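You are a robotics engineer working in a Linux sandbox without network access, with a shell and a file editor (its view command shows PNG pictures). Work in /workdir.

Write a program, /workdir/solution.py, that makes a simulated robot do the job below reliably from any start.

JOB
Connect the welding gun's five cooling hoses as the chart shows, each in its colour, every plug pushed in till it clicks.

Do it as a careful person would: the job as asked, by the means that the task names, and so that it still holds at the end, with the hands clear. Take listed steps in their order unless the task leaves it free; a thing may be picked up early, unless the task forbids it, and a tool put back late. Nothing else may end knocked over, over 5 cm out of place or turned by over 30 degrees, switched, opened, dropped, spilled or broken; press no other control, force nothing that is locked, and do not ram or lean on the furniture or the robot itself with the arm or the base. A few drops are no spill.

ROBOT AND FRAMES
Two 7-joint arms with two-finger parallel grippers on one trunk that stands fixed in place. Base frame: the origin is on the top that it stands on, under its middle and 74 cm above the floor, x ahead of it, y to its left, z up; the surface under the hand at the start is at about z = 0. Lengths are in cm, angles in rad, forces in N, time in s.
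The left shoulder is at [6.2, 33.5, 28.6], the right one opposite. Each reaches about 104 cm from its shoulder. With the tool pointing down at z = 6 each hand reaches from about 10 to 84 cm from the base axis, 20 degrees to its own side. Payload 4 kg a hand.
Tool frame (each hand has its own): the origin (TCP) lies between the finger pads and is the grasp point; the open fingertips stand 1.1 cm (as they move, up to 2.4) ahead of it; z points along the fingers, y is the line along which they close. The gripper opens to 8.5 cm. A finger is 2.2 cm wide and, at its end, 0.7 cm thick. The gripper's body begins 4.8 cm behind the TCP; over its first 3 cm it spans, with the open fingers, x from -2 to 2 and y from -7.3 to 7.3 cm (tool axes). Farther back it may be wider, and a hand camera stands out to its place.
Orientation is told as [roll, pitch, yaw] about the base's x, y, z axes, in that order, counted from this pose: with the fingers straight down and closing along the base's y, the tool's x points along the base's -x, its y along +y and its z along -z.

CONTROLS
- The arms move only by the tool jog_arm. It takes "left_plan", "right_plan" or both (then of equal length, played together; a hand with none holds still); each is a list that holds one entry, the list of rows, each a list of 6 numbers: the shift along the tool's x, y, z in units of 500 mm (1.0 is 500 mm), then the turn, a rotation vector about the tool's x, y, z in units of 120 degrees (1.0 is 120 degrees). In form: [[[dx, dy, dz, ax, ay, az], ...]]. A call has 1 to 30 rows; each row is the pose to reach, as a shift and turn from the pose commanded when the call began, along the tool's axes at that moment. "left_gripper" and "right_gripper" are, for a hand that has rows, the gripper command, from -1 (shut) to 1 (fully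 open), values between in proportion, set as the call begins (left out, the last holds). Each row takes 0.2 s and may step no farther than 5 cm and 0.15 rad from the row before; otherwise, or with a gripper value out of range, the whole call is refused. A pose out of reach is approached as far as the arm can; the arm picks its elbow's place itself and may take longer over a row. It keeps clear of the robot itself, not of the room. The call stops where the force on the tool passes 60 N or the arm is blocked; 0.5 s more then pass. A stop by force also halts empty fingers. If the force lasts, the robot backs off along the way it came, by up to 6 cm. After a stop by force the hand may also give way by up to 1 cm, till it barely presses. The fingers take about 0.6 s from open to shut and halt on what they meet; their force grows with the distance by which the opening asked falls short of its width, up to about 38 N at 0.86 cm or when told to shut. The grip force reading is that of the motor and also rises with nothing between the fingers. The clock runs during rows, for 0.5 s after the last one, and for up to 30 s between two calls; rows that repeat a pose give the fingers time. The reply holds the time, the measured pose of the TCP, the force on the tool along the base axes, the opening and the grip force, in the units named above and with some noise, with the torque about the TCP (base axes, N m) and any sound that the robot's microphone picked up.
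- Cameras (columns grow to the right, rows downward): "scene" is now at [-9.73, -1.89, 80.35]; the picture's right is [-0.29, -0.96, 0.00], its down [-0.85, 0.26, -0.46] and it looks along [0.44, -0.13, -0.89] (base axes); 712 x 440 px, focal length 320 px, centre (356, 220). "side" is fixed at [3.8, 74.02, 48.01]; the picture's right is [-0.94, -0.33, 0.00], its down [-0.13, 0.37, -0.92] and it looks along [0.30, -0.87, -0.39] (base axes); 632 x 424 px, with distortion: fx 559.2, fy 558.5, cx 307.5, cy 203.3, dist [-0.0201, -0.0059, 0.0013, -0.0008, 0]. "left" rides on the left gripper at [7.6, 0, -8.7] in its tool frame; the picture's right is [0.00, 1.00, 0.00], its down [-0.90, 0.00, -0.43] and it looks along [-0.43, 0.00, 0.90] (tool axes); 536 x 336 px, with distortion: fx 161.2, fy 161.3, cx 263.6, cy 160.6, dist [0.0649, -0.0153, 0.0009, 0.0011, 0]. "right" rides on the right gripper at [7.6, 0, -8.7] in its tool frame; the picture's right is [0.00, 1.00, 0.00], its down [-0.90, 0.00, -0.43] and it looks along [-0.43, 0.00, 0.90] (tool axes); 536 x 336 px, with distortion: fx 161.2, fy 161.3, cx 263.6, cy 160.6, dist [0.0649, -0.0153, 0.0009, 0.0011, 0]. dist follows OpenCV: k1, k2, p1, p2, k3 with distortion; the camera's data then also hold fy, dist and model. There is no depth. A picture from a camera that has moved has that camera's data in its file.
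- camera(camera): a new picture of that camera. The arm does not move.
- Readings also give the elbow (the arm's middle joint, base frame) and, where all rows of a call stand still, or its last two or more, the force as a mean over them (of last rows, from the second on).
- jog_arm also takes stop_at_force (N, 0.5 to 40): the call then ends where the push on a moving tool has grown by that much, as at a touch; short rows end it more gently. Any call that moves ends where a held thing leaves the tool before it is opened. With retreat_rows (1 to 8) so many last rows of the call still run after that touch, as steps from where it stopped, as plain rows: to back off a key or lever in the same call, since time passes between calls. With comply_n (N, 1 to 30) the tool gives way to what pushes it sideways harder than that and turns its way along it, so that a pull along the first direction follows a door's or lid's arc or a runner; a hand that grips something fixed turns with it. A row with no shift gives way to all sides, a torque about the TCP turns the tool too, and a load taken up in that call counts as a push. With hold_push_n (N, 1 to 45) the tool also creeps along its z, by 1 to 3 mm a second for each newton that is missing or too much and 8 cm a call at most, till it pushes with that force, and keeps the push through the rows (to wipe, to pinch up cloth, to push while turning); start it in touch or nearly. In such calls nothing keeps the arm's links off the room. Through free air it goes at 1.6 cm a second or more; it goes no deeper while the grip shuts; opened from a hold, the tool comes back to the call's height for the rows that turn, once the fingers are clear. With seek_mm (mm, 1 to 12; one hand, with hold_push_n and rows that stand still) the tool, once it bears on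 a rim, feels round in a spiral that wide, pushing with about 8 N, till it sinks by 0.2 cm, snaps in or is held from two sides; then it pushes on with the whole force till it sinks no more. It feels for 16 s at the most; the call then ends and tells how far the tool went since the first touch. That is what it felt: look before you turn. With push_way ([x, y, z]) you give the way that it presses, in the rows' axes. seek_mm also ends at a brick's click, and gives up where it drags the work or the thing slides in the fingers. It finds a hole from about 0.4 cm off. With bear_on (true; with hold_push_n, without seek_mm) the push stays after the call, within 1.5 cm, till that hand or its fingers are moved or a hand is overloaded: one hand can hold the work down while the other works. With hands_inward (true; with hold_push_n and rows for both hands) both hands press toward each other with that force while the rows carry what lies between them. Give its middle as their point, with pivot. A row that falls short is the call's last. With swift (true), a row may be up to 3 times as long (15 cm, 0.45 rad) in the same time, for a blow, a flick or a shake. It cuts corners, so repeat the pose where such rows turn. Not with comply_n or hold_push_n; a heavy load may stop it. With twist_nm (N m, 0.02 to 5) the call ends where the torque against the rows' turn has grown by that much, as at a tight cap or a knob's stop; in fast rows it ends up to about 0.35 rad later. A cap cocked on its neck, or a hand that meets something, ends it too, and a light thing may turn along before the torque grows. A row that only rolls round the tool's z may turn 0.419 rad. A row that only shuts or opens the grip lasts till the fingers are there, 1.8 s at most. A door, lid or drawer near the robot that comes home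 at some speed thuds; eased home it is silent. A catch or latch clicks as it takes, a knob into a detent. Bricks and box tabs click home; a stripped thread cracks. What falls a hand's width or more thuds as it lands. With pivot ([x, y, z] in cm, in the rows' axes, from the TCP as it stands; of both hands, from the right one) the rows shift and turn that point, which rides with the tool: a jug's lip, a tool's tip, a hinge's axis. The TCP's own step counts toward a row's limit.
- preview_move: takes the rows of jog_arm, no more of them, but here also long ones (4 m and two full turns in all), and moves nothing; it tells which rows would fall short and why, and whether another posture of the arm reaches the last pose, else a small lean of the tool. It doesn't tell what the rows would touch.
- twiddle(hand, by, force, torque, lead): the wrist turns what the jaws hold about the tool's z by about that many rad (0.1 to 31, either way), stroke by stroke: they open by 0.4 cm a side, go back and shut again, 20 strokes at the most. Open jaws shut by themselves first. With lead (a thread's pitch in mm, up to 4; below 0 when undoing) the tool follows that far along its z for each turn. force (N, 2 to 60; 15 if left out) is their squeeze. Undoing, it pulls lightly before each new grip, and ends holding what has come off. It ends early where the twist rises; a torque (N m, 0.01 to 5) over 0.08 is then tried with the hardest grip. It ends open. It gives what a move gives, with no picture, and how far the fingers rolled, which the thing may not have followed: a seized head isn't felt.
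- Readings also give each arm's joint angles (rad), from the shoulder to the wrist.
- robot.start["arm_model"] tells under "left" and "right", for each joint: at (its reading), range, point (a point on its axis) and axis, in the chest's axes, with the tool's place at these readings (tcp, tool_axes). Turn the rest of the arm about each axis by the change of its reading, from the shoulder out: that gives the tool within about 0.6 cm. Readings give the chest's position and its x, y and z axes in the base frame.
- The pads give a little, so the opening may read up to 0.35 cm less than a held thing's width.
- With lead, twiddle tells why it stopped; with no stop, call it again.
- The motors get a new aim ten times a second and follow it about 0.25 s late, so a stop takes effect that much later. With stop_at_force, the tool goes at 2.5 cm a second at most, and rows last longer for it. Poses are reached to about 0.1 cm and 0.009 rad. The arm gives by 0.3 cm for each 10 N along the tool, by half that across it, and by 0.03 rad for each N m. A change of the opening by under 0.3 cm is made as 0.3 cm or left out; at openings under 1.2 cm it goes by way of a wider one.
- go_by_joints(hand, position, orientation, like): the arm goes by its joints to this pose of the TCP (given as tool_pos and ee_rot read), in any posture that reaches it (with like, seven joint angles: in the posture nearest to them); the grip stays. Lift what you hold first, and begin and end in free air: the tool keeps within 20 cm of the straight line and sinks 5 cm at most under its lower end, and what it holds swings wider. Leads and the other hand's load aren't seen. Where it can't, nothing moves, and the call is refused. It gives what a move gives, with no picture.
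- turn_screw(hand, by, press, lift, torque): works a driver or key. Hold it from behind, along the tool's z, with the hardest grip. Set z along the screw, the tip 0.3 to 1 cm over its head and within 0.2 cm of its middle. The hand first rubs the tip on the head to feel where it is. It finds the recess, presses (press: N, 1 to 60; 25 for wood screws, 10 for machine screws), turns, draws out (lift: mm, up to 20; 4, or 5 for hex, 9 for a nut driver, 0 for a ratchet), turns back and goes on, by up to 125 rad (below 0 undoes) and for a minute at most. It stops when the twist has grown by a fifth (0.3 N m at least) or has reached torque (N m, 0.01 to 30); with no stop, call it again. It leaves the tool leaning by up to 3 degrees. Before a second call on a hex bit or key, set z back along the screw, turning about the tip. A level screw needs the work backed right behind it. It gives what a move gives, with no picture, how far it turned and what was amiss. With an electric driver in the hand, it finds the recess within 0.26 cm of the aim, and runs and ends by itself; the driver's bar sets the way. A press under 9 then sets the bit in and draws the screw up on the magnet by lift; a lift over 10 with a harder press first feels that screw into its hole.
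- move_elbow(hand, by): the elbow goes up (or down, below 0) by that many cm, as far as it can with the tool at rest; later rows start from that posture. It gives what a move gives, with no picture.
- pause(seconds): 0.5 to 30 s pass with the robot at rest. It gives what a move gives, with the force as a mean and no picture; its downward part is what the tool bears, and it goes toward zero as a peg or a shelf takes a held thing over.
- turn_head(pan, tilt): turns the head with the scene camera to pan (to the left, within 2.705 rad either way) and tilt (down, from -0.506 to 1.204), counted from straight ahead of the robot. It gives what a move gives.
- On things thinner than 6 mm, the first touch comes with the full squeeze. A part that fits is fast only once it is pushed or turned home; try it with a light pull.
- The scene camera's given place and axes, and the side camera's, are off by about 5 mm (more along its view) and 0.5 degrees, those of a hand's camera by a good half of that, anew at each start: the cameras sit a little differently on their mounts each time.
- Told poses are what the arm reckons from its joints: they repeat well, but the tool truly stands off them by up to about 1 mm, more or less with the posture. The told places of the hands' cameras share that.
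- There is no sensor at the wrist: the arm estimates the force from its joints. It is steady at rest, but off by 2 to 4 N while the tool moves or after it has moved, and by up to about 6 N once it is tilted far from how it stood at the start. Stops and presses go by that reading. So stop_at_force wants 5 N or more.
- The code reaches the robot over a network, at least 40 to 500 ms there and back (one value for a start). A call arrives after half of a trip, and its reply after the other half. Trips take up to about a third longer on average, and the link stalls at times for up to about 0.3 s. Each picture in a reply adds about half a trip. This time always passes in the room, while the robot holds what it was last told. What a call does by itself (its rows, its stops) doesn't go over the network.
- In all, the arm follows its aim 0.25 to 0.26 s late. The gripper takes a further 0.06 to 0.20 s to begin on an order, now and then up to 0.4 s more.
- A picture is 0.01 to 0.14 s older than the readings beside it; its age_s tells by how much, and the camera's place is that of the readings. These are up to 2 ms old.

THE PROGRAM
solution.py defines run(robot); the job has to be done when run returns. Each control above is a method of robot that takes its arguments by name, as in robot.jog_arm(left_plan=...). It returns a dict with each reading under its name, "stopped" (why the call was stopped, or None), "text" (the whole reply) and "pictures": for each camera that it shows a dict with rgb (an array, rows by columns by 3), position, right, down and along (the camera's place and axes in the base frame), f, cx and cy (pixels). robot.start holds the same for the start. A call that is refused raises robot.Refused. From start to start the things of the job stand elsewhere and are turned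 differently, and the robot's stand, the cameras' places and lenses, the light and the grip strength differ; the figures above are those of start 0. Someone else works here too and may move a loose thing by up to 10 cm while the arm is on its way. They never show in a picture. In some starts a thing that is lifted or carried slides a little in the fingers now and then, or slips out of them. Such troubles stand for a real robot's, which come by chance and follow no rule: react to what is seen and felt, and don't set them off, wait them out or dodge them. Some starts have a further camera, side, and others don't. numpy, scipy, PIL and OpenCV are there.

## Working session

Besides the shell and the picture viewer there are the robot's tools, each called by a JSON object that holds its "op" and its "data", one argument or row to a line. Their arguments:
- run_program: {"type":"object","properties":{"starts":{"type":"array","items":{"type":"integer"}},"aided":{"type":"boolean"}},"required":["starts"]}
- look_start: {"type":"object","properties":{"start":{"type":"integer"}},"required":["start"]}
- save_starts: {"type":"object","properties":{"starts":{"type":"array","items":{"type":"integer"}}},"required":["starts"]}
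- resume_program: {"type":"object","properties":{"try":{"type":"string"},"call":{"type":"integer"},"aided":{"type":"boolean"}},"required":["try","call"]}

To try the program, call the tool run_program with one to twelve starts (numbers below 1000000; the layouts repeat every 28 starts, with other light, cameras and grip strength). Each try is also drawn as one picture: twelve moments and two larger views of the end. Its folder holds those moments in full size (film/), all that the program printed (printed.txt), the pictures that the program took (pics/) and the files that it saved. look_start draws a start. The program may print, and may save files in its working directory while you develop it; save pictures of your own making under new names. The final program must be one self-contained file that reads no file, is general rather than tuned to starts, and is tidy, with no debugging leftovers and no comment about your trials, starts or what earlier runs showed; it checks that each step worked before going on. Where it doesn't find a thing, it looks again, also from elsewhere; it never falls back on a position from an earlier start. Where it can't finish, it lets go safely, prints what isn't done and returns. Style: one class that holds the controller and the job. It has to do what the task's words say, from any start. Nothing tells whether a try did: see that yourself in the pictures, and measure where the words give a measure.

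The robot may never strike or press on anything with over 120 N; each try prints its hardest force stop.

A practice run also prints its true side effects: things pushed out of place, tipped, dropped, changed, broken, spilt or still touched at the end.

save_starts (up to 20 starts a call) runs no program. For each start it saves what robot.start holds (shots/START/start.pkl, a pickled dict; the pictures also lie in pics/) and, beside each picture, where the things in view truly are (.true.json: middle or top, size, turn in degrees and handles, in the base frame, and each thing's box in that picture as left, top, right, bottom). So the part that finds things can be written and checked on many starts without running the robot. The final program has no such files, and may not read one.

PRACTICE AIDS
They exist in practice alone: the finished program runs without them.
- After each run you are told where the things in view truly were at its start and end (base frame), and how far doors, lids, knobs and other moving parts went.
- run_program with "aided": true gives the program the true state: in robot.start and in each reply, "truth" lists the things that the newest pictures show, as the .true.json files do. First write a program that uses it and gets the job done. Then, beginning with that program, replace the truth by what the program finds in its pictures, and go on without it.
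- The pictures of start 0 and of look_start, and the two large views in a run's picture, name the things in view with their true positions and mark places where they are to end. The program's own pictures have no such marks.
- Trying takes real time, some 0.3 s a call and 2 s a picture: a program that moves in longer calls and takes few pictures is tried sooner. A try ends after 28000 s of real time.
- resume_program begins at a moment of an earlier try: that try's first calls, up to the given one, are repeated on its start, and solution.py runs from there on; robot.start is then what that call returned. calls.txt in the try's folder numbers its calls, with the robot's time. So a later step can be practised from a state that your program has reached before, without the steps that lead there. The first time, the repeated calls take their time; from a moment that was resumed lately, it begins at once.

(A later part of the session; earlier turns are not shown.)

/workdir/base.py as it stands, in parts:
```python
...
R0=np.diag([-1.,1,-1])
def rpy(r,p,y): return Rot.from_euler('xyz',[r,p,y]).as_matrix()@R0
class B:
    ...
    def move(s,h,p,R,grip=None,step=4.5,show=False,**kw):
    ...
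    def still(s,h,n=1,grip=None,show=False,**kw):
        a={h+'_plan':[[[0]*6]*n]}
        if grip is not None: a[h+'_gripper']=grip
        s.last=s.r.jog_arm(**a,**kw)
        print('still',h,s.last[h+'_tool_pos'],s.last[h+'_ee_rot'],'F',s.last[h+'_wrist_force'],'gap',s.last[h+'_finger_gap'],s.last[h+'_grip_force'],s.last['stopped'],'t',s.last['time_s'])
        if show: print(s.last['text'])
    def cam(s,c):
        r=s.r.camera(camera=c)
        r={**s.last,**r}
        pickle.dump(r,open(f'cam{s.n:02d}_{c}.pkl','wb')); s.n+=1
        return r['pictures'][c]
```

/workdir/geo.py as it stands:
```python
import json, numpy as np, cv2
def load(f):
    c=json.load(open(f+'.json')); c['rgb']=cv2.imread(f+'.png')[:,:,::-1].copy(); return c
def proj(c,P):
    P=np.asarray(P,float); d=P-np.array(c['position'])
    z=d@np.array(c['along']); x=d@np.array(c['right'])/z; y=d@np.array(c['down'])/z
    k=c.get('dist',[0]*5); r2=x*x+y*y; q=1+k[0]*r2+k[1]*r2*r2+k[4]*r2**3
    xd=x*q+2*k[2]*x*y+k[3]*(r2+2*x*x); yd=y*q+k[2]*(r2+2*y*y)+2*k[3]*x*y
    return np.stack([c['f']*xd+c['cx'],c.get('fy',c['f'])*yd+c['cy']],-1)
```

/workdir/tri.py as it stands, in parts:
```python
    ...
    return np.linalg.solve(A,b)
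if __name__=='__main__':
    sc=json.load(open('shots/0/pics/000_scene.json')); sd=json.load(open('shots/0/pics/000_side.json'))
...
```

View /workdir/v/a.png

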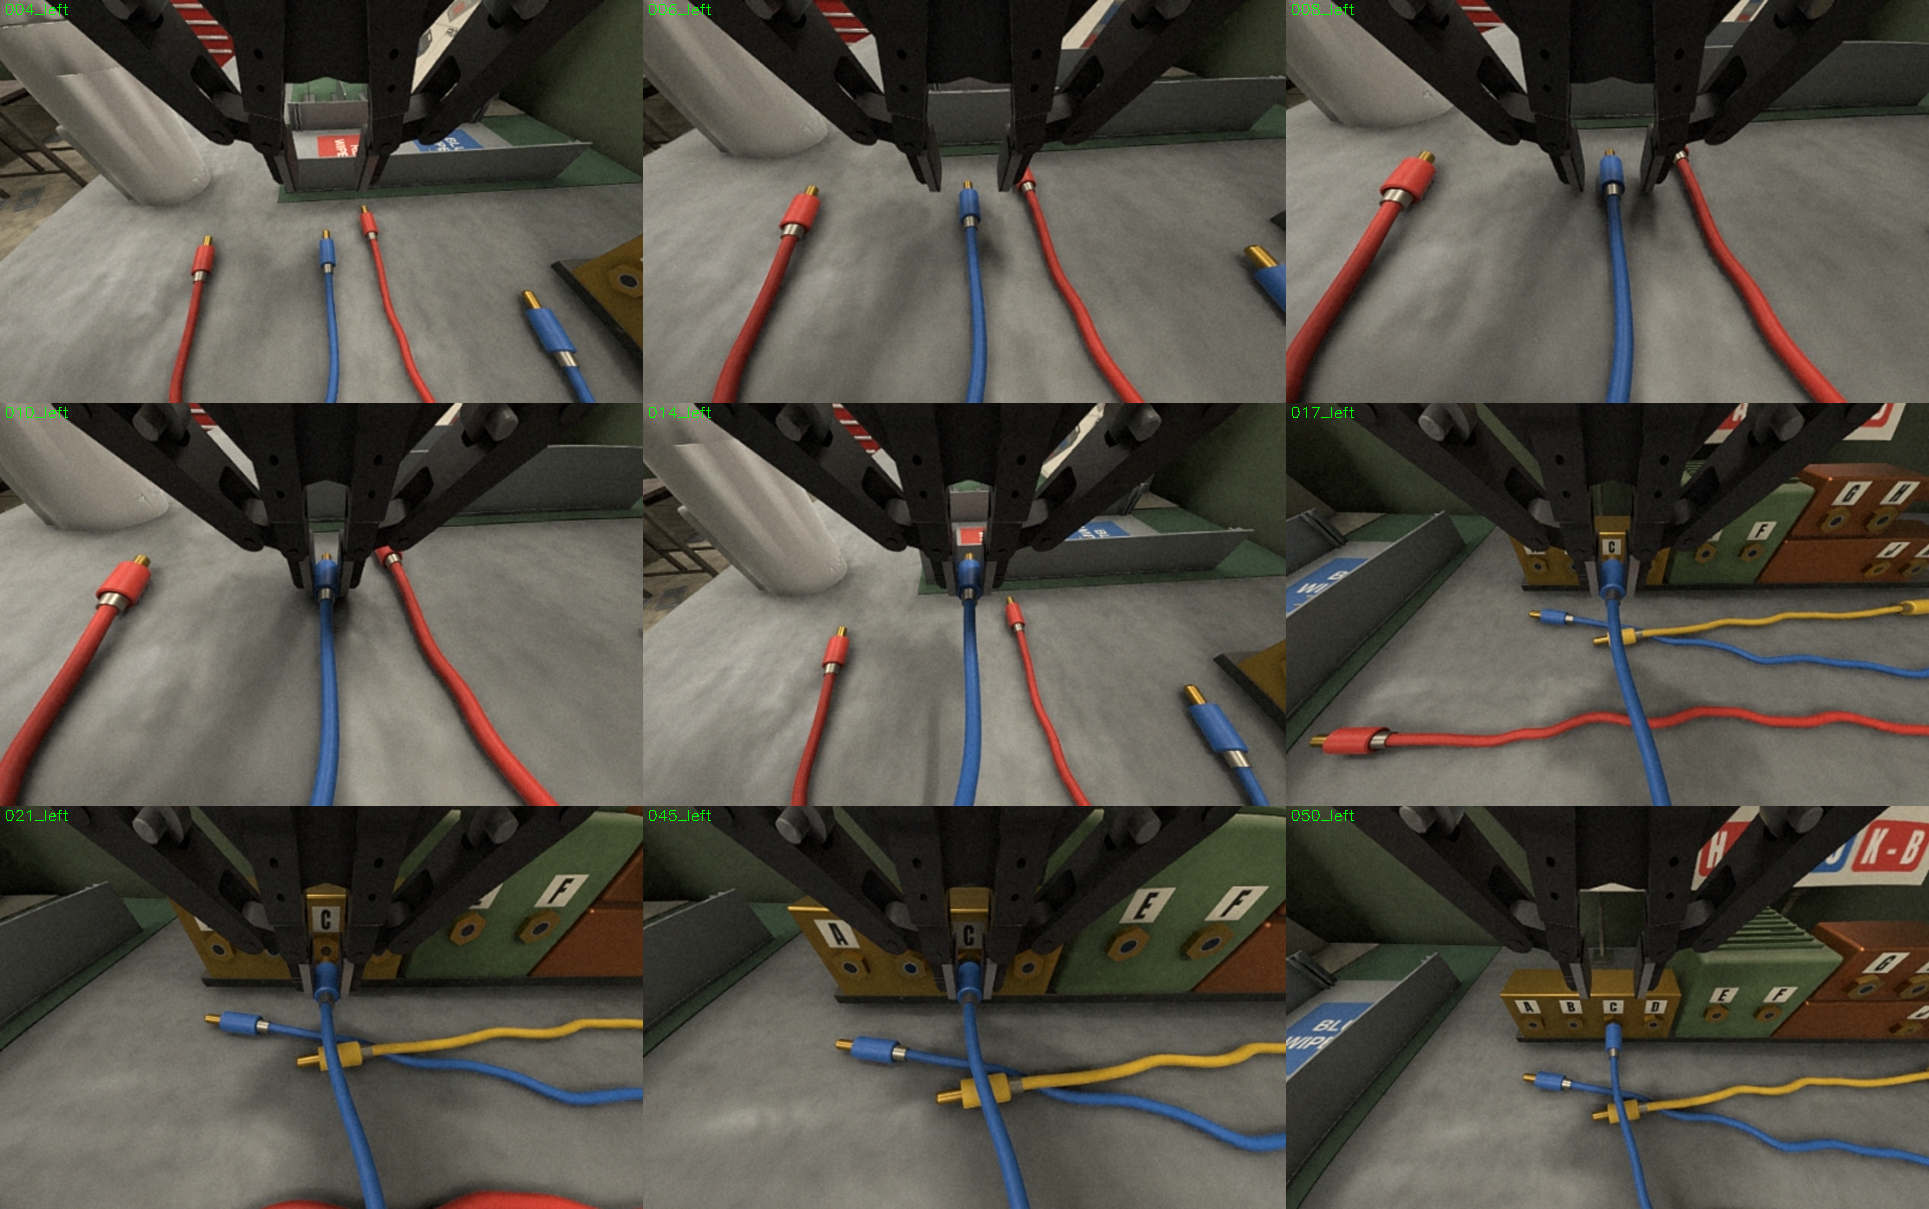

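View /workdir/v/b.png

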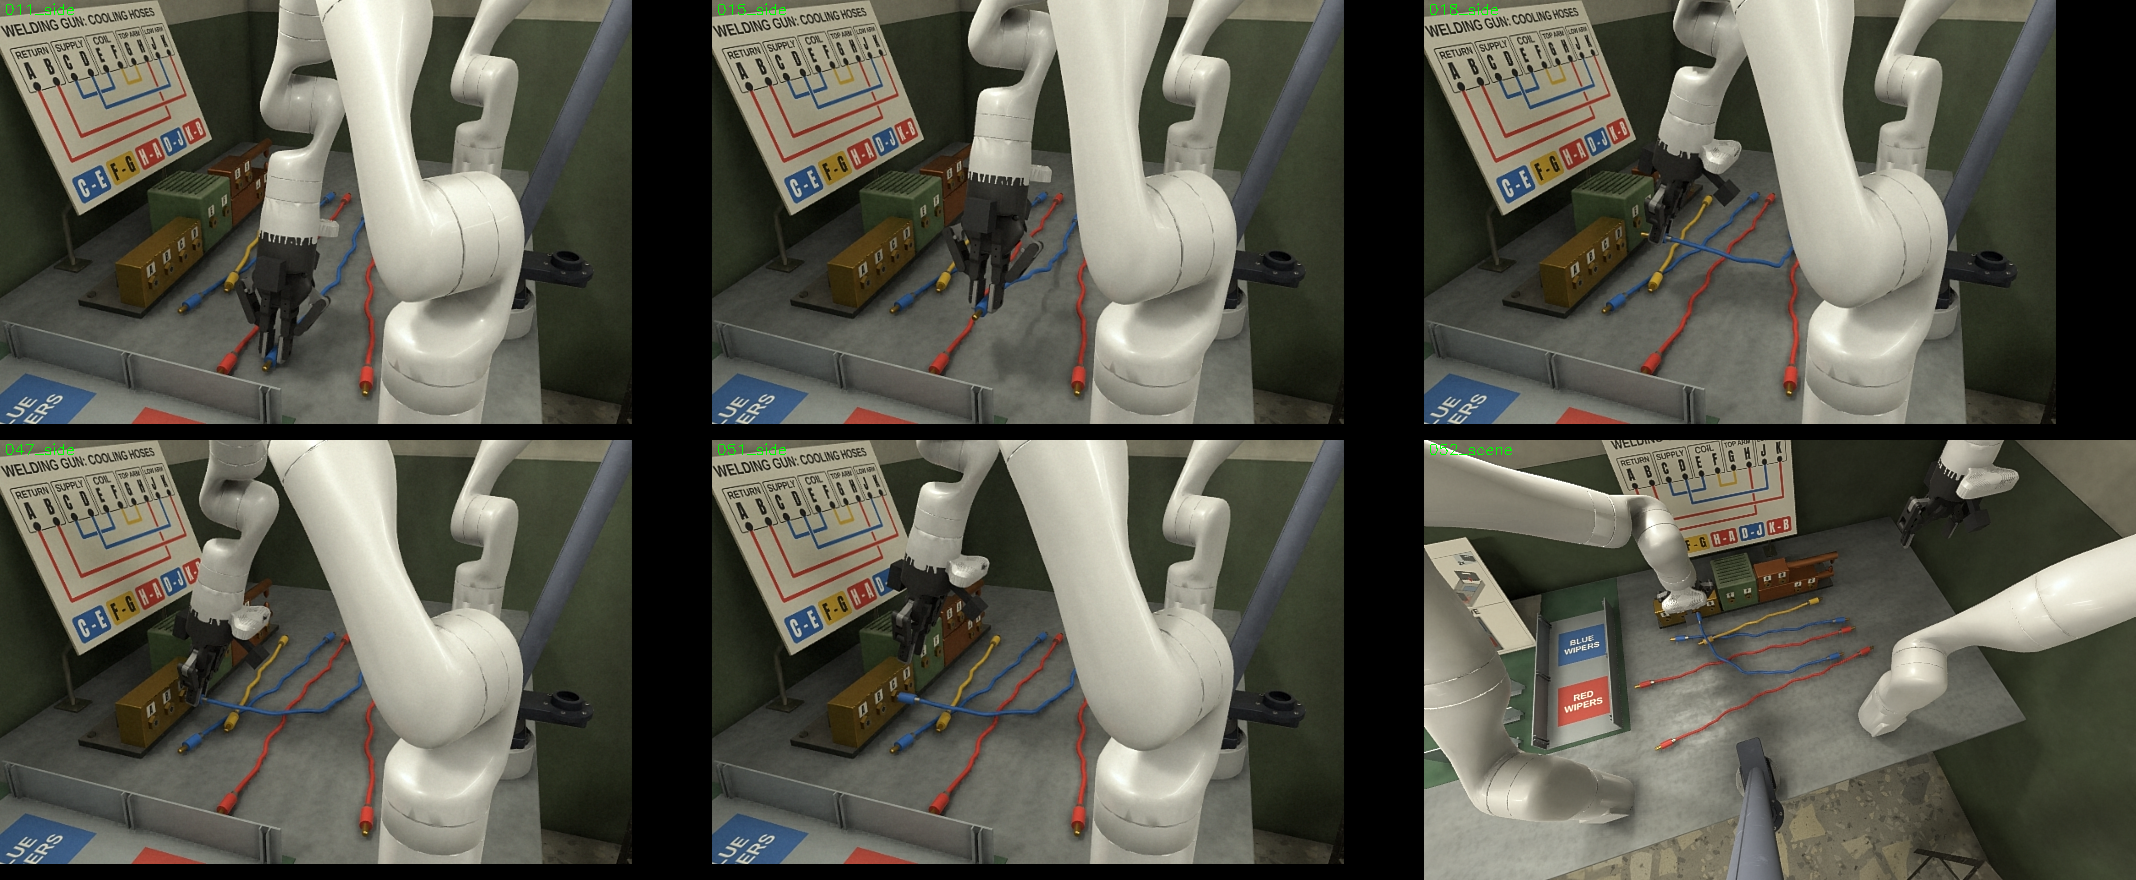

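```bash
cd /workdir; cat runs/005_start0/calls.txt | tr '\n' ';'; cat base.py > solution.py; cat >> solution.py <<'E'
def run(robot):
    b=B(robot)
    R=rpy(0,-0.3,0)
    def brief(r):
        print({k:v for k,v in r.items() if not k.startswith(('right','chest','head','text','truth','pictures','left_joint','left_elbow'))})
        print([l for l in r['text'].split('\n') if not l.startswith(('right','left','chest','head','time'))])
    for k in range(3):
        b.last=robot.jog_arm(left_plan=[[list(R.T@[0.3,0,0]/50)+[0,0,0]]*3]); brief(b.last)
    b.last=robot.jog_arm(left_plan=[[[0]*6]*8],hold_push_n=30,push_way=list(R.T@[1,0,0])); brief(b.last)
    b.cam('left')
    print([t for t in robot.camera(camera='left')['truth']['things'] if 'blue hose plug' in t['name']] if isinstance(b.last.get('truth'),dict) else '')
    for k in range(8):
        b.last=robot.jog_arm(left_plan=[[list(R.T@[-0.25,0,0]/50)+[0,0,0]]*3]); brief(b.last)
        if b.last['left_wrist_force'][0]>12: break
    b.cam('left')
E
```

```text
1 2.2 s jog_arm;2 5.3 s jog_arm;3 5.4 s camera;4 6.4 s jog_arm;5 6.5 s camera;6 8.0 s jog_arm;7 8.1 s camera;8 9.8 s jog_arm;9 9.9 s camera;10 10.1 s camera;11 11.6 s jog_arm;12 11.7 s camera;13 11.9 s camera;14 15.1 s jog_arm;15 15.2 s camera;16 15.3 s camera;17 16.8 s jog_arm;18 16.9 s camera;19 17.1 s camera;20 18.4 s jog_arm;21 19.6 s jog_arm;22 20.8 s jog_arm;23 22.0 s jog_arm;24 22.1 s camera;25 23.4 s jog_arm;26 24.6 s jog_arm;27 25.8 s jog_arm;28 27.0 s jog_arm;29 27.1 s camera;30 28.4 s jog_arm;31 29.6 s jog_arm;32 30.8 s jog_arm;33 32.0 s jog_arm;34 32.1 s camera;35 33.4 s jog_arm;36 34.6 s jog_arm;37 35.8 s jog_arm;38 37.0 s jog_arm;39 37.1 s camera;40 37.3 s camera;41 39.6 s jog_arm;42 41.2 s jog_arm;43 41.3 s camera;44 41.5 s camera;45 41.7 s camera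;
```

{"op": "resume_program", "data": {
  "try": "runs/005_start0",
  "call": 38,
  "aided": true
}}

```text
start 0: the program ran to its end; ended at 53 s after 14 calls; force stops 0; side effects: hose blue1 a is still touched; picture: runs/006_start0/film.png
truly, at the start (base frame, cm): blue cooling hose middle [26.1, -4.2, 0.4]; blue hose plug middle [27.2, 19.6, 0.8], turned 176.0 degrees; blue hose plug middle [26.2, -28.1, 0.8], turned 2.0 degrees; blue cooling hose middle [39.5, -11.6, 0.4]; blue hose plug middle [44.0, 11.8, 0.8], turned 170.0 degrees; blue hose plug middle [36.2, -35.3, 0.8], turned -9.0 degrees; yellow cooling hose middle [43.4, -12.9, 0.6]; yellow hose plug middle [40.9, 4.3, 0.9], turned 25.0 degrees; yellow hose plug middle [45.2, -30.2, 0.8], turned -174.0 degrees; red cooling hose middle [20.1, -9.1, 0.4]; red hose plug middle [14.7, 19.9, 0.8], turned 14.0 degrees; red hose plug middle [24.5, -38.1, 0.8], turned 11.0 degrees; red cooling hose middle [32.9, -6.3, 0.4]; red hose plug middle [32.4, 23.1, 0.8], turned 4.0 degrees; red hose plug middle [32.5, -35.7, 0.8], turned 1.0 degrees
truly, at the end (base frame, cm): blue cooling hose middle [30.7, -7.4, 1.5]; blue hose plug middle [47.5, 4.9, 4.5], turned -165.0 degrees; blue hose plug middle [25.0, -29.0, 0.8], turned -1.0 degrees; blue cooling hose middle [39.5, -11.6, 0.4]; blue hose plug middle [44.0, 11.8, 0.8], turned 170.0 degrees; blue hose plug middle [36.2, -35.3, 0.8], turned -9.0 degrees; yellow cooling hose middle [43.4, -12.9, 0.6]; yellow hose plug middle [40.9, 4.3, 0.9], turned 25.0 degrees; yellow hose plug middle [45.2, -30.2, 0.8], turned -174.0 degrees; red cooling hose middle [20.0, -9.1, 0.4]; red hose plug middle [14.7, 19.9, 0.8], turned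 13.0 degrees; red hose plug middle [24.5, -38.1, 0.8], turned 12.0 degrees; red cooling hose middle [32.9, -6.3, 0.4]; red hose plug middle [32.4, 23.1, 0.8], turned 4.0 degrees; red hose plug middle [32.5, -35.7, 0.8], turned 1.0 degrees; wiper caddy middle [41.5, 39.0, 3.0], turned -90.0 degrees
force': 37.8, "left joints allow a turn about the tool's z of": [1.571, -6.283]}
[]
{'stopped': None, 'time_s': 45.4, 'left_tool_pos': [46.58, 4.83, 6.32], 'left_ee_rot': [0.007, -0.286, 0.0], 'left_wrist_force': [-20.6, 2.9, 8.0], 'left_mean force': [-20.57, 2.9, 8.01], 'left_torque': [0.19, -0.3, 0.03], 'left_finger_gap': 1.56, 'left_grip_force': 37.9, "left joints allow a turn about the tool's z of": [1.571, -6.283]}
[]
{'stopped': None, 'time_s': 46.7, 'left_tool_pos': [46.57, 4.84, 6.31], 'left_ee_rot': [0.005, -0.288, 0.0], 'left_wrist_force': [-16.6, 1.9, 6.6], 'left_mean force': [-16.73, 1.85, 6.67], 'left_torque': [0.18, -0.32, 0.01], 'left_finger_gap': 1.56, 'left_grip_force': 38.1, "left joints allow a turn about the tool's z of": [1.745, -6.283]}
[]
{'stopped': None, 'time_s': 47.9, 'left_tool_pos': [46.56, 4.84, 6.3], 'left_ee_rot': [0.003, -0.293, 0.003], 'left_wrist_force': [-11.2, 0.9, 5.0], 'left_mean force': [-11.45, 1.01, 5.12], 'left_torque': [0.19, -0.41, 0.02], 'left_finger_gap': 1.56, 'left_grip_force': 37.4, "left joints allow a turn about the tool's z of": [1.745, -6.283]}
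[]
{'stopped': None, 'time_s': 49.1, 'left_tool_pos': [46.55, 4.84, 6.29], 'left_ee_rot': [0.003, -0.297, 0.004], 'left_wrist_force': [-7.6, 0.7, 3.7], 'left_mean force': [-7.54, 0.76, 3.82], 'left_torque': [0.19, -0.47, 0.01], 'left_finger_gap': 1.56, 'left_grip_force': 38.2, "left joints allow a turn about the tool's z of": [1.745, -6.283]}
[]
{'stopped': None, 'time_s': 50.3, 'left_tool_pos': [46.55, 4.84, 6.28], 'left_ee_rot': [0.002, -0.299, 0.005], 'left_wrist_force': [-3.8, -0.2, 3.2], 'left_mean force': [-4.01, -0.3, 3.09], 'left_torque': [0.16, -0.52, -0.03], 'left_finger_gap': 1.56, 'left_grip_force': 38.1, "left joints allow a turn about the tool's z of": [1.745, -6.283]}
[]
{'stopped': None, 'time_s': 51.5, 'left_tool_pos': [46.53, 4.85, 6.29], 'left_ee_rot': [0.0, -0.304, 0.007], 'left_wrist_force': [2.1, -0.8, 1.5], 'left_mean force': [1.96, -0.8, 1.55], 'left_torque': [0.14, -0.59, -0.05], 'left_finger_gap': 1.56, 'left_grip_force': 37.5, "left joints allow a turn about the tool's z of": [1.745, -6.283]}
[]
{'stopped': None, 'time_s': 52.7, 'left_tool_pos': [46.52, 4.85, 6.28], 'left_ee_rot': [-0.002, -0.307, 0.009], 'left_wrist_force': [6.1, -1.1, 0.4], 'left_mean force': [6.07, -1.08, 0.39], 'left_torque': [0.18, -0.63, -0.03], 'left_finger_gap': 1.56, 'left_grip_force': 37.6, "left joints allow a turn about the tool's z of": [1.745, -6.283]}
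[]
```

```bash
cd /workdir; head -8 runs/006_start0/printed.txt | cut -c1-600
```

```text
{'stopped': None, 'time_s': 38.2, 'left_tool_pos': [46.56, 4.84, 6.33], 'left_ee_rot': [0.005, -0.291, 0.0], 'left_wrist_force': [-16.8, 2.4, 6.6], 'left_mean force': [-16.58, 2.2, 6.3], 'left_torque': [0.17, -0.43, 0.01], 'left_finger_gap': 1.56, 'left_grip_force': 37.7, "left joints allow a turn about the tool's z of": [1.745, -6.283], 'heard': 'snap'}
['heard: snap']
{'stopped': None, 'time_s': 39.4, 'left_tool_pos': [46.57, 4.84, 6.33], 'left_ee_rot': [0.007, -0.288, -0.002], 'left_wrist_force': [-22.8, 2.6, 8.4], 'left_mean force': [-22.65, 2.69, 8.34], 'left_torque': [0.18, -0.45, 0.03], 'left_finger_gap': 1.56, 'left_grip_force': 37.5, "left joints allow a turn about the tool's z of": [1.571, -6.283]}
[]
{'stopped': None, 'time_s': 40.6, 'left_tool_pos': [46.58, 4.83, 6.33], 'left_ee_rot': [0.011, -0.283, -0.002], 'left_wrist_force': [-28.4, 4.3, 10.4], 'left_mean force': [-28.22, 4.26, 10.34], 'left_torque': [0.21, -0.37, 0.07], 'left_finger_gap': 1.56, 'left_grip_force': 37.6, "left joints allow a turn about the tool's z of": [1.571, -6.283]}
[]
{'stopped': None, 'time_s': 42.8, 'left_tool_pos': [46.59, 4.83, 6.33], 'left_ee_rot': [0.011, -0.281, -0.004], 'left_wrist_force': [-30.3, 4.0, 10.9], 'left_mean force': [-29.81, 3.85, 10.75], 'left_torque': [0.2, -0.31, 0.08], 'left_finger_gap': 1.56, 'left_grip_force': 38.0, "left joints allow a turn about the tool's z of": [1.571, -6.283]}
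[]
```

```bash
cd /workdir; cat > top.py <<'E'
from geo import *
import sys
def topview(c,z=0,xr=(-15,80),yr=(55,-85),res=0.15):
    Y,X=np.meshgrid(np.arange(yr[0],yr[1],-res),np.arange(xr[1],xr[0],-res))
    P=np.stack([X,Y,X*0+z],-1)
    uv=proj(c,P).astype(np.float32)
    im=cv2.remap(c['rgb'],uv[...,0],uv[...,1],cv2.INTER_CUBIC)[:,:,::-1].copy()
    for x in range(-10,80,10):
        r=int((xr[1]-x)/res); cv2.line(im,(0,r),(8,r),(0,255,0),1); cv2.putText(im,str(x),(10,r+4),0,0.4,(0,255,0))
    for y in range(-80,60,10):
        r=int((yr[0]-y)/res); cv2.line(im,(r,0),(r,8),(0,255,0),1); cv2.putText(im,str(y),(r-10,20),0,0.4,(0,255,0))
    return im
if __name__=='__main__':
    ims=[topview(load(f'shots/{i}/pics/000_scene')) for i in (0,6,8,10)]
    cv2.imwrite('v/a.png',np.vstack([np.hstack(ims[:2]),np.hstack(ims[2:])]))
E
python3 top.py
```

```text
(no output)
```

View /workdir/v/a.png

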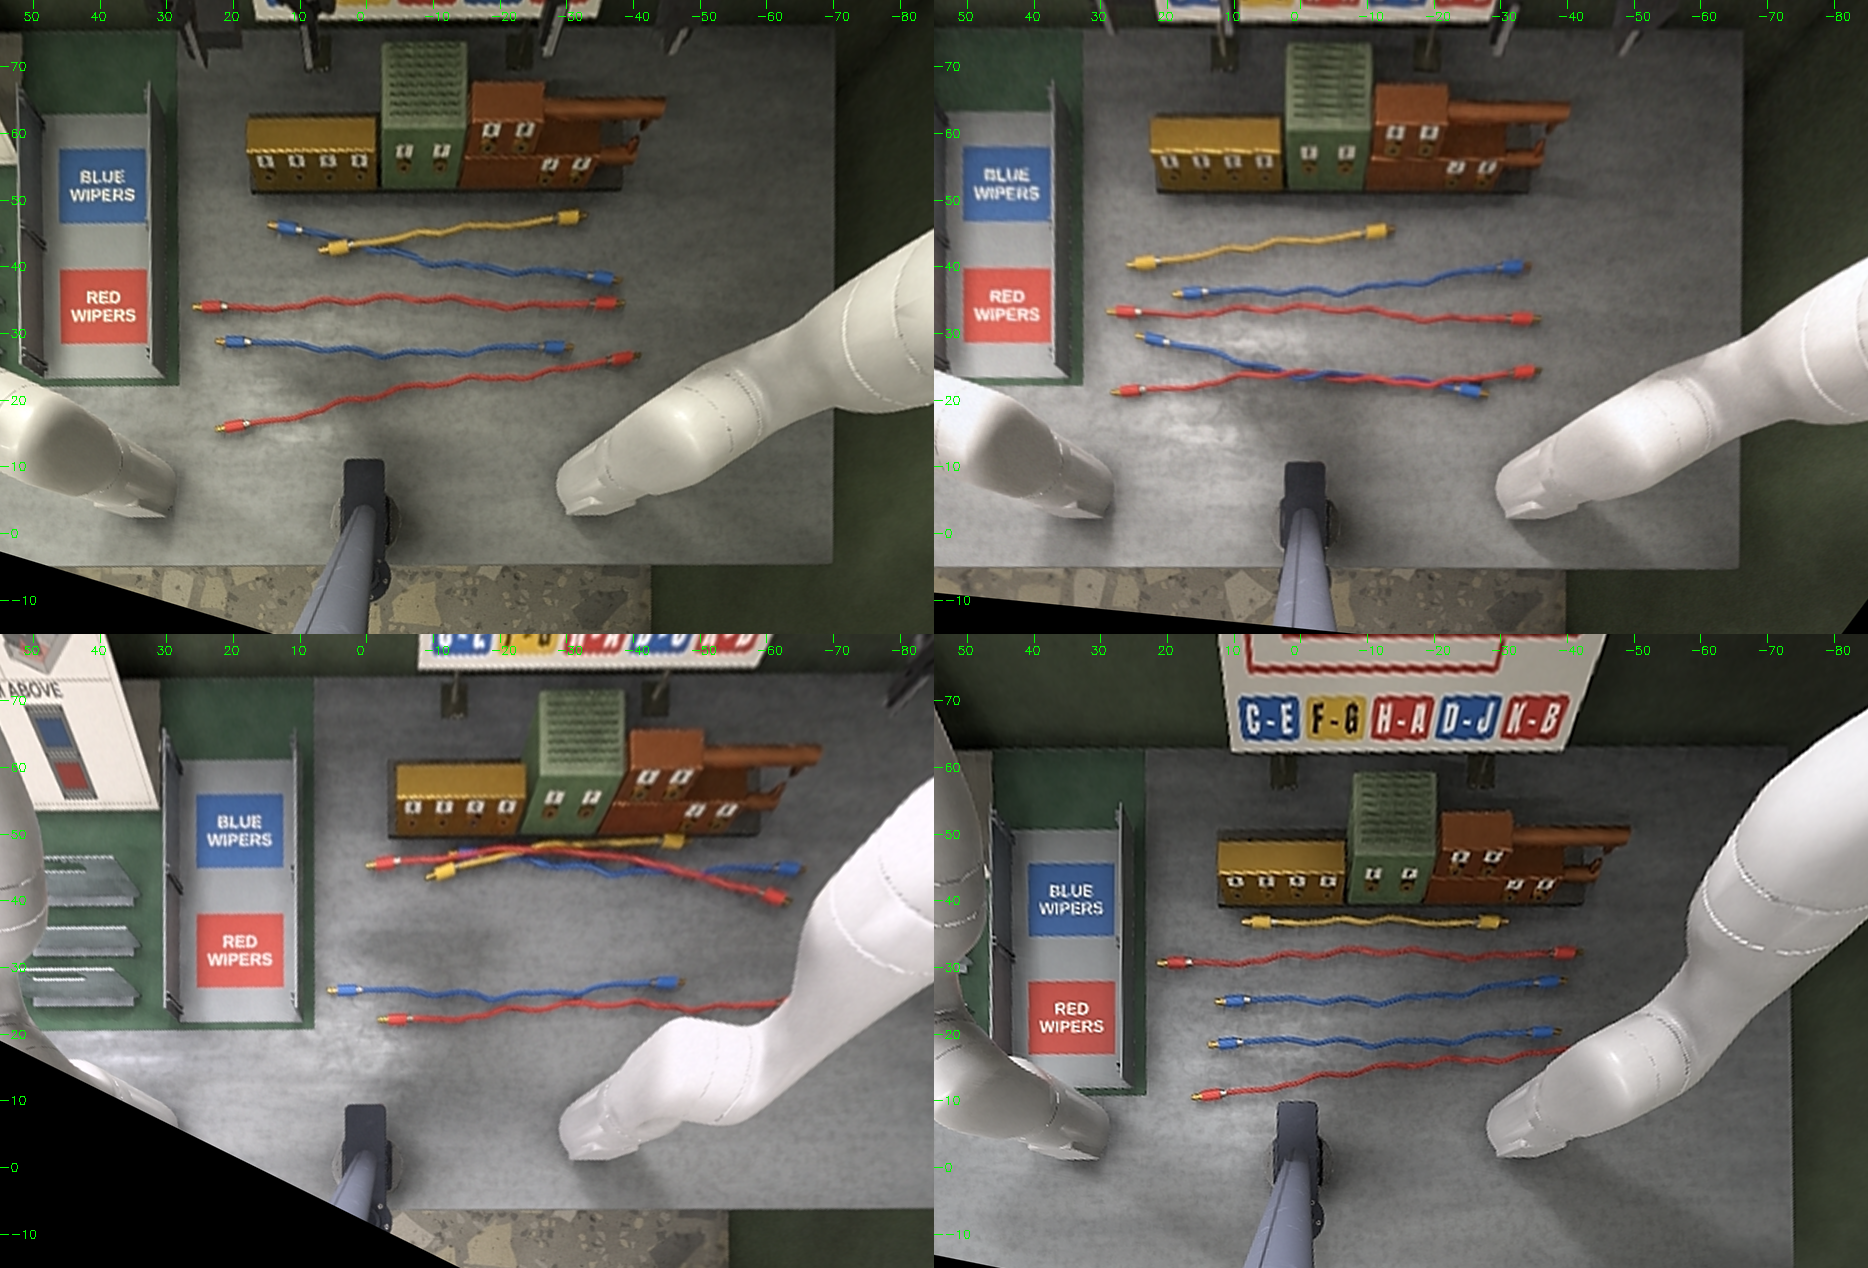

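```bash
cd /workdir; cat > coarse.py <<'E'
from geo import *
import time
BLOCKS=[((0.6,5.0,-15.3,2.1,1.0,8.2),(0.33,-1.35)),((0.6,11.6,-27.0,-15.9,1.0,11.9),(-0.2,-0.33)),((0.6,5.3,-36.5,-27.4,7.7,12.7),(0.72,-0.7)),((0.6,5.3,-45.9,-27.4,1.0,7.1),(0.72,-0.7))]
def chroma(c):
    rgb=cv2.GaussianBlur(c['rgb'].astype(np.float32),(0,0),0.6)+6
    L=np.log(rgb); ab=np.stack([L[...,0]-L[...,1],L[...,2]-L[...,1]],-1)
    X,Y=np.meshgrid(np.arange(10,40,1.),np.arange(-45,10,1.))
    uv=proj(c,np.stack([X,Y,X*0],-1)).reshape(-1,2).round().astype(int)
    ok=(uv[:,0]>=0)&(uv[:,1]>=0)&(uv[:,0]<ab.shape[1])&(uv[:,1]<ab.shape[0])
    return ab-np.median(ab[uv[ok,1],uv[ok,0]],0)
def samp(im,uv):
    uv=uv.astype(np.float32)
    return cv2.remap(im,uv[...,0],uv[...,1],cv2.INTER_LINEAR)
def find(c):
    ab=chroma(c)
    maps=[];pts=[]
    for (u0,u1,v0,v1,z0,z1),col in BLOCKS:
        col=np.array(col,np.float32); n=np.linalg.norm(col)
        along=ab@col/n; across=ab@np.array([-col[1],col[0]])/n
        maps.append((np.clip(along/(0.6*n),0,1)*np.exp(-(np.arctan2(across,along)/0.3)**2)).astype(np.float32))
        v=np.linspace(v0+.3,v1-.3,6)
        pts.append(np.array([(u,y,z) for y in v for u,z in ((u0+.3,z1),(u1-.3,z1),(u0,z0+.4),((u0+u1)/2,z1))]))
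    def score(P):
        cs,sn=np.cos(P[:,2:]),np.sin(P[:,2:]); s=0
        for m,p in zip(maps,pts):
            W=np.stack([P[:,:1]+cs*p[:,0]-sn*(p[:,1]+22),P[:,1:2]+sn*p[:,0]+cs*(p[:,1]+22),0*cs+p[:,2]],-1)
            s=s+samp(m,proj(c,W)).mean(1)/4
        return s
    best=np.array([50,-10,0.])
    for span,step in (((24,45,.4),(1.5,1.5,.1)),((2,2,.1),(.25,.25,.0125))):
        P=best+np.stack(np.meshgrid(*[np.arange(-a,a+b/2,b) for a,b in zip(span,step)]),-1).reshape(-1,3)
        s=score(P); best=P[s.argmax()]
    cols=[np.median(samp(ab,proj(c,p[None]+[best[0],best[1]+22,0]))[0],0).round(2) for p in pts]
    return best,s.max(),cols
if __name__=='__main__':
  for i in range(14):
    t=time.time();b,s,cols=find(load(f'shots/{i}/pics/000_scene'));print(i,(b+[0,22,0]).round(3),round(float(s),2),*cols,round(time.time()-t,2))
E
python3 coarse.py
```

```text
0 [5.05e+01 1.35e+01 1.20e-02] 0.72 [ 0.21 -0.72] [-0.07 -0.21] [ 0.51 -0.53] [ 0.4  -0.44] 0.25
1 [48.25  8.75 -0.  ] 0.68 [ 0.25 -0.65] [-0.06 -0.24] [ 0.51 -0.52] [ 0.42 -0.47] 0.17
2 [4.375e+01 2.250e+00 1.200e-02] 0.7 [ 0.18 -0.62] [-0.08 -0.2 ] [ 0.48 -0.48] [ 0.33 -0.35] 0.16
3 [ 4.900e+01  1.875e+01 -1.300e-02] 0.71 [ 0.21 -0.55] [-0.06 -0.21] [ 0.51 -0.51] [ 0.41 -0.43] 0.18
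4 [50.  8. -0.] 0.72 [ 0.24 -0.69] [-0.07 -0.23] [ 0.5  -0.51] [ 0.42 -0.42] 0.2
5 [ 3.85e+01  9.25e+00 -2.50e-02] 0.7 [ 0.21 -0.58] [-0.08 -0.22] [ 0.51 -0.5 ] [ 0.37 -0.49] 0.18
6 [ 5.025e+01  1.775e+01 -1.300e-02] 0.72 [ 0.21 -0.6 ] [-0.07 -0.21] [ 0.48 -0.49] [ 0.4  -0.41] 0.17
7 [ 4.275e+01 -5.000e-01 -1.300e-02] 0.7 [ 0.22 -0.63] [-0.08 -0.22] [ 0.49 -0.51] [ 0.38 -0.44] 0.18
8 [48.5  -6.25 -0.  ] 0.66 [ 0.24 -0.56] [-0.07 -0.23] [ 0.46 -0.44] [ 0.44 -0.45] 0.17
9 [ 4.85e+01  1.35e+01 -1.30e-02] 0.72 [ 0.22 -0.7 ] [-0.07 -0.22] [ 0.49 -0.48] [ 0.36 -0.44] 0.16
10 [38.5  9.  -0. ] 0.68 [ 0.24 -0.62] [-0.06 -0.23] [ 0.51 -0.55] [ 0.46 -0.49] 0.18
11 [43.5   8.25  0.05] 0.69 [ 0.23 -0.72] [-0.09 -0.24] [ 0.51 -0.52] [ 0.28 -0.38] 0.17
12 [ 3.825e+01  1.400e+01 -1.300e-02] 0.71 [ 0.23 -0.64] [-0.07 -0.23] [ 0.49 -0.48] [ 0.42 -0.45] 0.16
13 [ 5.025e+01  1.425e+01 -2.500e-02] 0.72 [ 0.23 -0.64] [-0.06 -0.23] [ 0.5  -0.51] [ 0.54 -0.55] 0.17
```

```bash
cd /workdir; cat base.py > solution.py; cat >> solution.py <<'E'
F=np.diag([1.,-1,-1])
def tool(yaw,lean,roll=0): return Rot.from_euler('ZXY',[yaw,roll,-lean]).as_matrix()@F
def eul(R): return [float(x) for x in Rot.from_matrix(R@R0).as_euler('xyz')]
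def run(robot):
    b=B(robot)
    b.last=robot.go_by_joints(hand='right',position=[35,-35,30],orientation=eul(tool(0,0)),like=[0,0.2,0,1.7,0,1.2,0])
    print(b.last['text'])
    b.last=robot.go_by_joints(hand='left',position=[38,0,18],orientation=eul(tool(0,0)),like=[0.8,0.3,0,1.7,0,1.1,-0.8])
    print(b.last['left_joint angles'],b.last['time_s'])
    b.still('left',3,grip=-0.3)
    r=robot.preview_move(left_plan=[[[0,0,0.1,0,0,0],[-0.5,-0.6,0.1,0,0,0],[0,1.2,0.1,0,0,0]]]); print(r)
    r=robot.preview_move(left_plan=[[[0,0,0.1,0,0,0],[0,0.1,0.1,0,0,0.7]]]); print(r)
    b.move('right',[38,-20,22],tool(np.pi/2,1.3))
    b.cam('right')
    b.move('left',[38,0,18],tool(-np.pi/2,0))
    b.cam('right'); b.cam('left')
    b.still('left',3,grip=1);b.cam('left')
    b.still('left',3,grip=-1);b.cam('left')
E

```

```text
(no output)
```

{"op": "run_program", "data": {
  "starts": [0]
}}

```text
start 0: the program ran to its end; ended at 32 s after 14 calls; force stops 0; side effects: none; picture: runs/007_start0/film.png
truly, at the start (base frame, cm): blue cooling hose middle [26.1, -4.2, 0.4]; blue hose plug middle [27.2, 19.6, 0.8], turned 176.0 degrees; blue hose plug middle [26.2, -28.1, 0.8], turned 2.0 degrees; blue cooling hose middle [39.5, -11.6, 0.4]; blue hose plug middle [44.0, 11.8, 0.8], turned 170.0 degrees; blue hose plug middle [36.2, -35.3, 0.8], turned -9.0 degrees; yellow cooling hose middle [43.4, -12.9, 0.6]; yellow hose plug middle [40.9, 4.3, 0.9], turned 25.0 degrees; yellow hose plug middle [45.2, -30.2, 0.8], turned -174.0 degrees; red cooling hose middle [20.1, -9.1, 0.4]; red hose plug middle [14.7, 19.9, 0.8], turned 14.0 degrees; red hose plug middle [24.5, -38.1, 0.8], turned 11.0 degrees; red cooling hose middle [32.9, -6.3, 0.4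]; red hose plug middle [32.4, 23.1, 0.8], turned 4.0 degrees; red hose plug middle [32.5, -35.7, 0.8], turned 1.0 degrees
truly, at the end (base frame, cm): blue cooling hose middle [26.1, -4.2, 0.4]; blue hose plug middle [27.2, 19.6, 0.8], turned 176.0 degrees; blue hose plug middle [26.2, -28.1, 0.8], turned 2.0 degrees; blue cooling hose middle [39.5, -11.6, 0.4]; blue hose plug middle [44.0, 11.8, 0.8], turned 170.0 degrees; blue hose plug middle [36.2, -35.3, 0.8], turned -9.0 degrees; yellow cooling hose middle [43.4, -12.9, 0.6]; yellow hose plug middle [40.9, 4.3, 0.9], turned 25.0 degrees; yellow hose plug middle [45.2, -30.2, 0.8], turned -174.0 degrees; red cooling hose middle [20.1, -9.1, 0.4]; red hose plug middle [14.7, 19.9, 0.8], turned 14.0 degrees; red hose plug middle [24.5, -38.1, 0.8], turned 11.0 degrees; red cooling hose middle [32.9, -6.3, 0.4]; red hose plug middle [32.4, 23.1, 0.8], turned 4.0 degrees; red hose plug middle [32.5, -35.7, 0.8], turned 1.0 degrees; wiper caddy middle [41.5, 39.0, 3.0], turned -90.0 degrees
time_s: 8.2
left_tool_pos: [36.61, 8.54, 34.43]
left_ee_rot: [0.0, 0.0, 0.0]
left_wrist_force: [-0.5, 0.0, 0.3]
left_torque: [0.01, -0.08, 0.01]
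left_finger_gap: 8.52
left_grip_force: 0.0
left_joint angles: [0.429, 0.209, -0.304, 1.513, 0.063, 1.429, 2.405]
left_elbow: [13.99, 29.89, 69.78]
right_tool_pos: [35.03, -34.99, 30.04]
right_ee_rot: [-0.002, 0.002, -3.14]
right_wrist_force: [-1.7, 1.1, 0.9]
right_torque: [-0.17, -0.15, -0.03]
right_finger_gap: 8.52
right_grip_force: 0.1
right_joint angles: [0.208, -0.03, 0.276, 1.913, 0.005, 1.257, 0.066]
right_elbow: [5.01, -33.8, 70.6]
chest position: [-0.0, -0.0, 28.57]
chest axes: [[1.0, 0.0, 0.0], [0.0, 1.0, 0.0], [0.0, 0.0, 1.0]]
head pan, tilt: [-0.293, 1.091]
[0.806, 0.48, 0.012, 1.66, -0.007, 1.002, -0.792] 18.2
still left [37.99, 0.02, 18.02] [0.0, 0.0, -3.14] F [-0.7, -1.0, 2.2] gap 2.96 0.0 None t 19.9
{'stopped': None, 'text': 'left hand would fall short: row 2, 3 (row 2: joint 4 at its end (1 is at the shoulder); short by 11.5 cm and 0.0 rad; no clear posture reaches the last pose from here)', 'left hand would fall short': 'row 2, 3 (row 2: joint 4 at its end (1 is at the shoulder); short by 11.5 cm and 0.0 rad; no clear posture reaches the last pose from here)', 'pictures': {}}
{'stopped': None, 'text': 'every row is in reach', 'every row is in reach': '', 'pictures': {}}
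move right [ 38 -20  22] -> [37.95, -19.99, 21.97] [-0.002, 1.3, -1.573] F [2.9, 0.9, 1.1] gap 8.52 None pics [] t 24.1 q [-0.272, 0.724, 0.297, 2.161, -1.082, 1.604, 2.988]
move left [38  0 18] -> [37.96, -0.0, 17.99] [-0.002, -0.002, 1.567] F [-0.6, 0.0, 0.4] gap 2.96 None pics [] t 27.5 q [0.541, 0.517, -0.387, 1.648, 0.223, 1.021, 0.574]
still left [37.96, -0.0, 17.98] [0.0, -0.002, 1.571] F [-0.5, 0.1, 0.3] gap 8.52 0.0 None t 29.9
still left [37.96, -0.0, 17.98] [-0.002, -0.002, 1.569] F [-0.5, 0.1, 0.3] gap 0.0 23.0 None t 31.8
```

```bash
cd /workdir; ls runs/007_start0/pics | grep png | tr '\n' ' '; cat > gv.py <<'E'
from geo import *
import glob,pickle
from base import rpy
ims=[]
for f,ax in (('cam00_right',0),('cam01_right',1)):
    r=pickle.load(open(f'runs/007_start0/{f}.pkl','rb')); c=r['pictures']['right']
    p=np.array(r['left_tool_pos']);R=rpy(*r['left_ee_rot'])
    U,Z=np.meshgrid(np.arange(-12,12,0.04),np.arange(-22,4,0.04))
    P=p+U[...,None]*R[:,ax]+Z[...,None]*R[:,2]
    uv=proj(c,P).astype(np.float32)
    im=cv2.remap(c['rgb'],uv[...,0],uv[...,1],cv2.INTER_CUBIC)[:,:,::-1]
    im=(255*(im/255.)**0.6).astype(np.uint8).copy()
    for u in range(-10,12,2):
        for z in range(-20,4,2): cv2.circle(im,(int((u+12)/.04),int((z+22)/.04)),2 if u and z else 4,(0,255,0),-1)
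    ims.append(im)
cv2.imwrite('v/a.png',np.hstack(ims))
cv2.imwrite('v/b.png',np.hstack([(255*(pickle.load(open(f'runs/007_start0/cam0{k}_left.pkl','rb'))['pictures']['left']['rgb'][:,:,::-1]/255.)**0.7).astype(np.uint8) for k in (2,3,4)]))
E
python3 gv.py
```

```text
000_left.png 000_right.png 000_scene.png 000_side.png 010_right.png 012_right.png 013_left.png 016_left.png 018_left.png 
```

View /workdir/v/a.png

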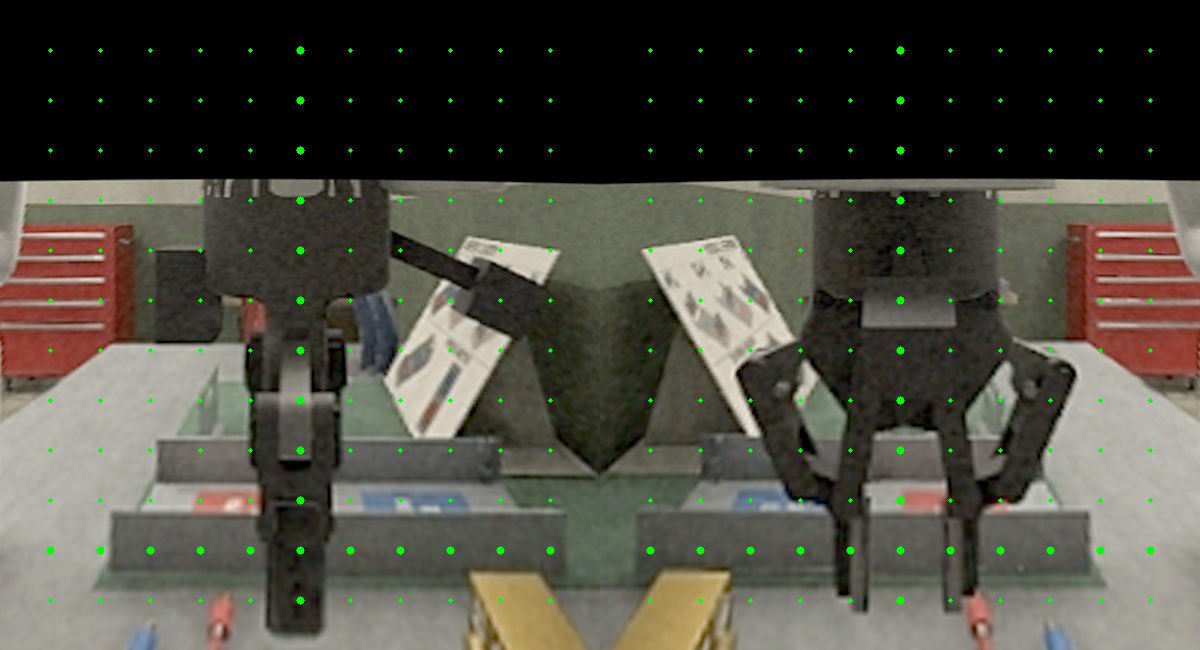

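View /workdir/v/b.png

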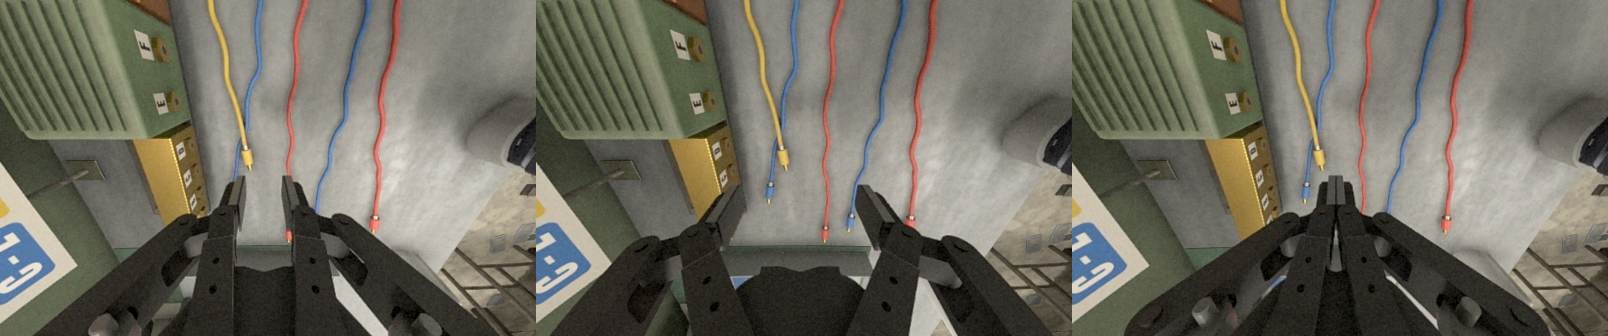

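```bash
cd /workdir; cat > pm.py <<'E'
from geo import *
from scipy.spatial.transform import Rotation as Rot
def corr(c,e):
    A=np.array([c['right'],c['down'],c['along']]).T; A2=A@Rot.from_rotvec(e[:3]).as_matrix()
    return {**c,'right':A2[:,0],'down':A2[:,1],'along':A2[:,2],'position':np.array(c['position'])+A@e[3:]}
e=np.array([-0.0025,-0.0016,0.0021,0.0517,0.1138,-0.3835])
ims=[]
for f,p,q in (('004_start0/pics/006_left',(44.0,11.8,.8),(43.6,9.5,.8)),('004_start0/pics/004_left',(32.4,23.1,.8),(32.55,20.7,.8)),('004_start0/pics/014_left',(45.2,-30.2,.8),(45.0,-27.8,.8)),('004_start0/pics/006_left',(40.9,4.3,.9),(41.2,2.0,1.05))):
    c=corr(load('runs/'+f),e); p=np.array(p);a=p-q;a/=np.linalg.norm(a)
    n=np.cross(a,p-c['position']);n/=np.linalg.norm(n)
    U,V=np.meshgrid(np.arange(-4,4,.01),np.arange(-1.5,1.5,.01))
    uv=proj(c,p+U[...,None]*a+V[...,None]*n).astype(np.float32)
    im=cv2.remap(c['rgb'],uv[...,0],uv[...,1],cv2.INTER_CUBIC)[:,:,::-1].copy()
    for u in np.arange(-3.5,4,.5):
        for v in (-.8,0,.8): cv2.circle(im,(int((u+4)*100),int((v+1.5)*100)),3 if u%1==0 else 1,(0,255,0),-1)
    ims.append(im)
cv2.imwrite('v/a.png',np.vstack([np.hstack(ims[:2]),np.hstack(ims[2:])]))
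E
python3 pm.py
```

```text
(no output)
```

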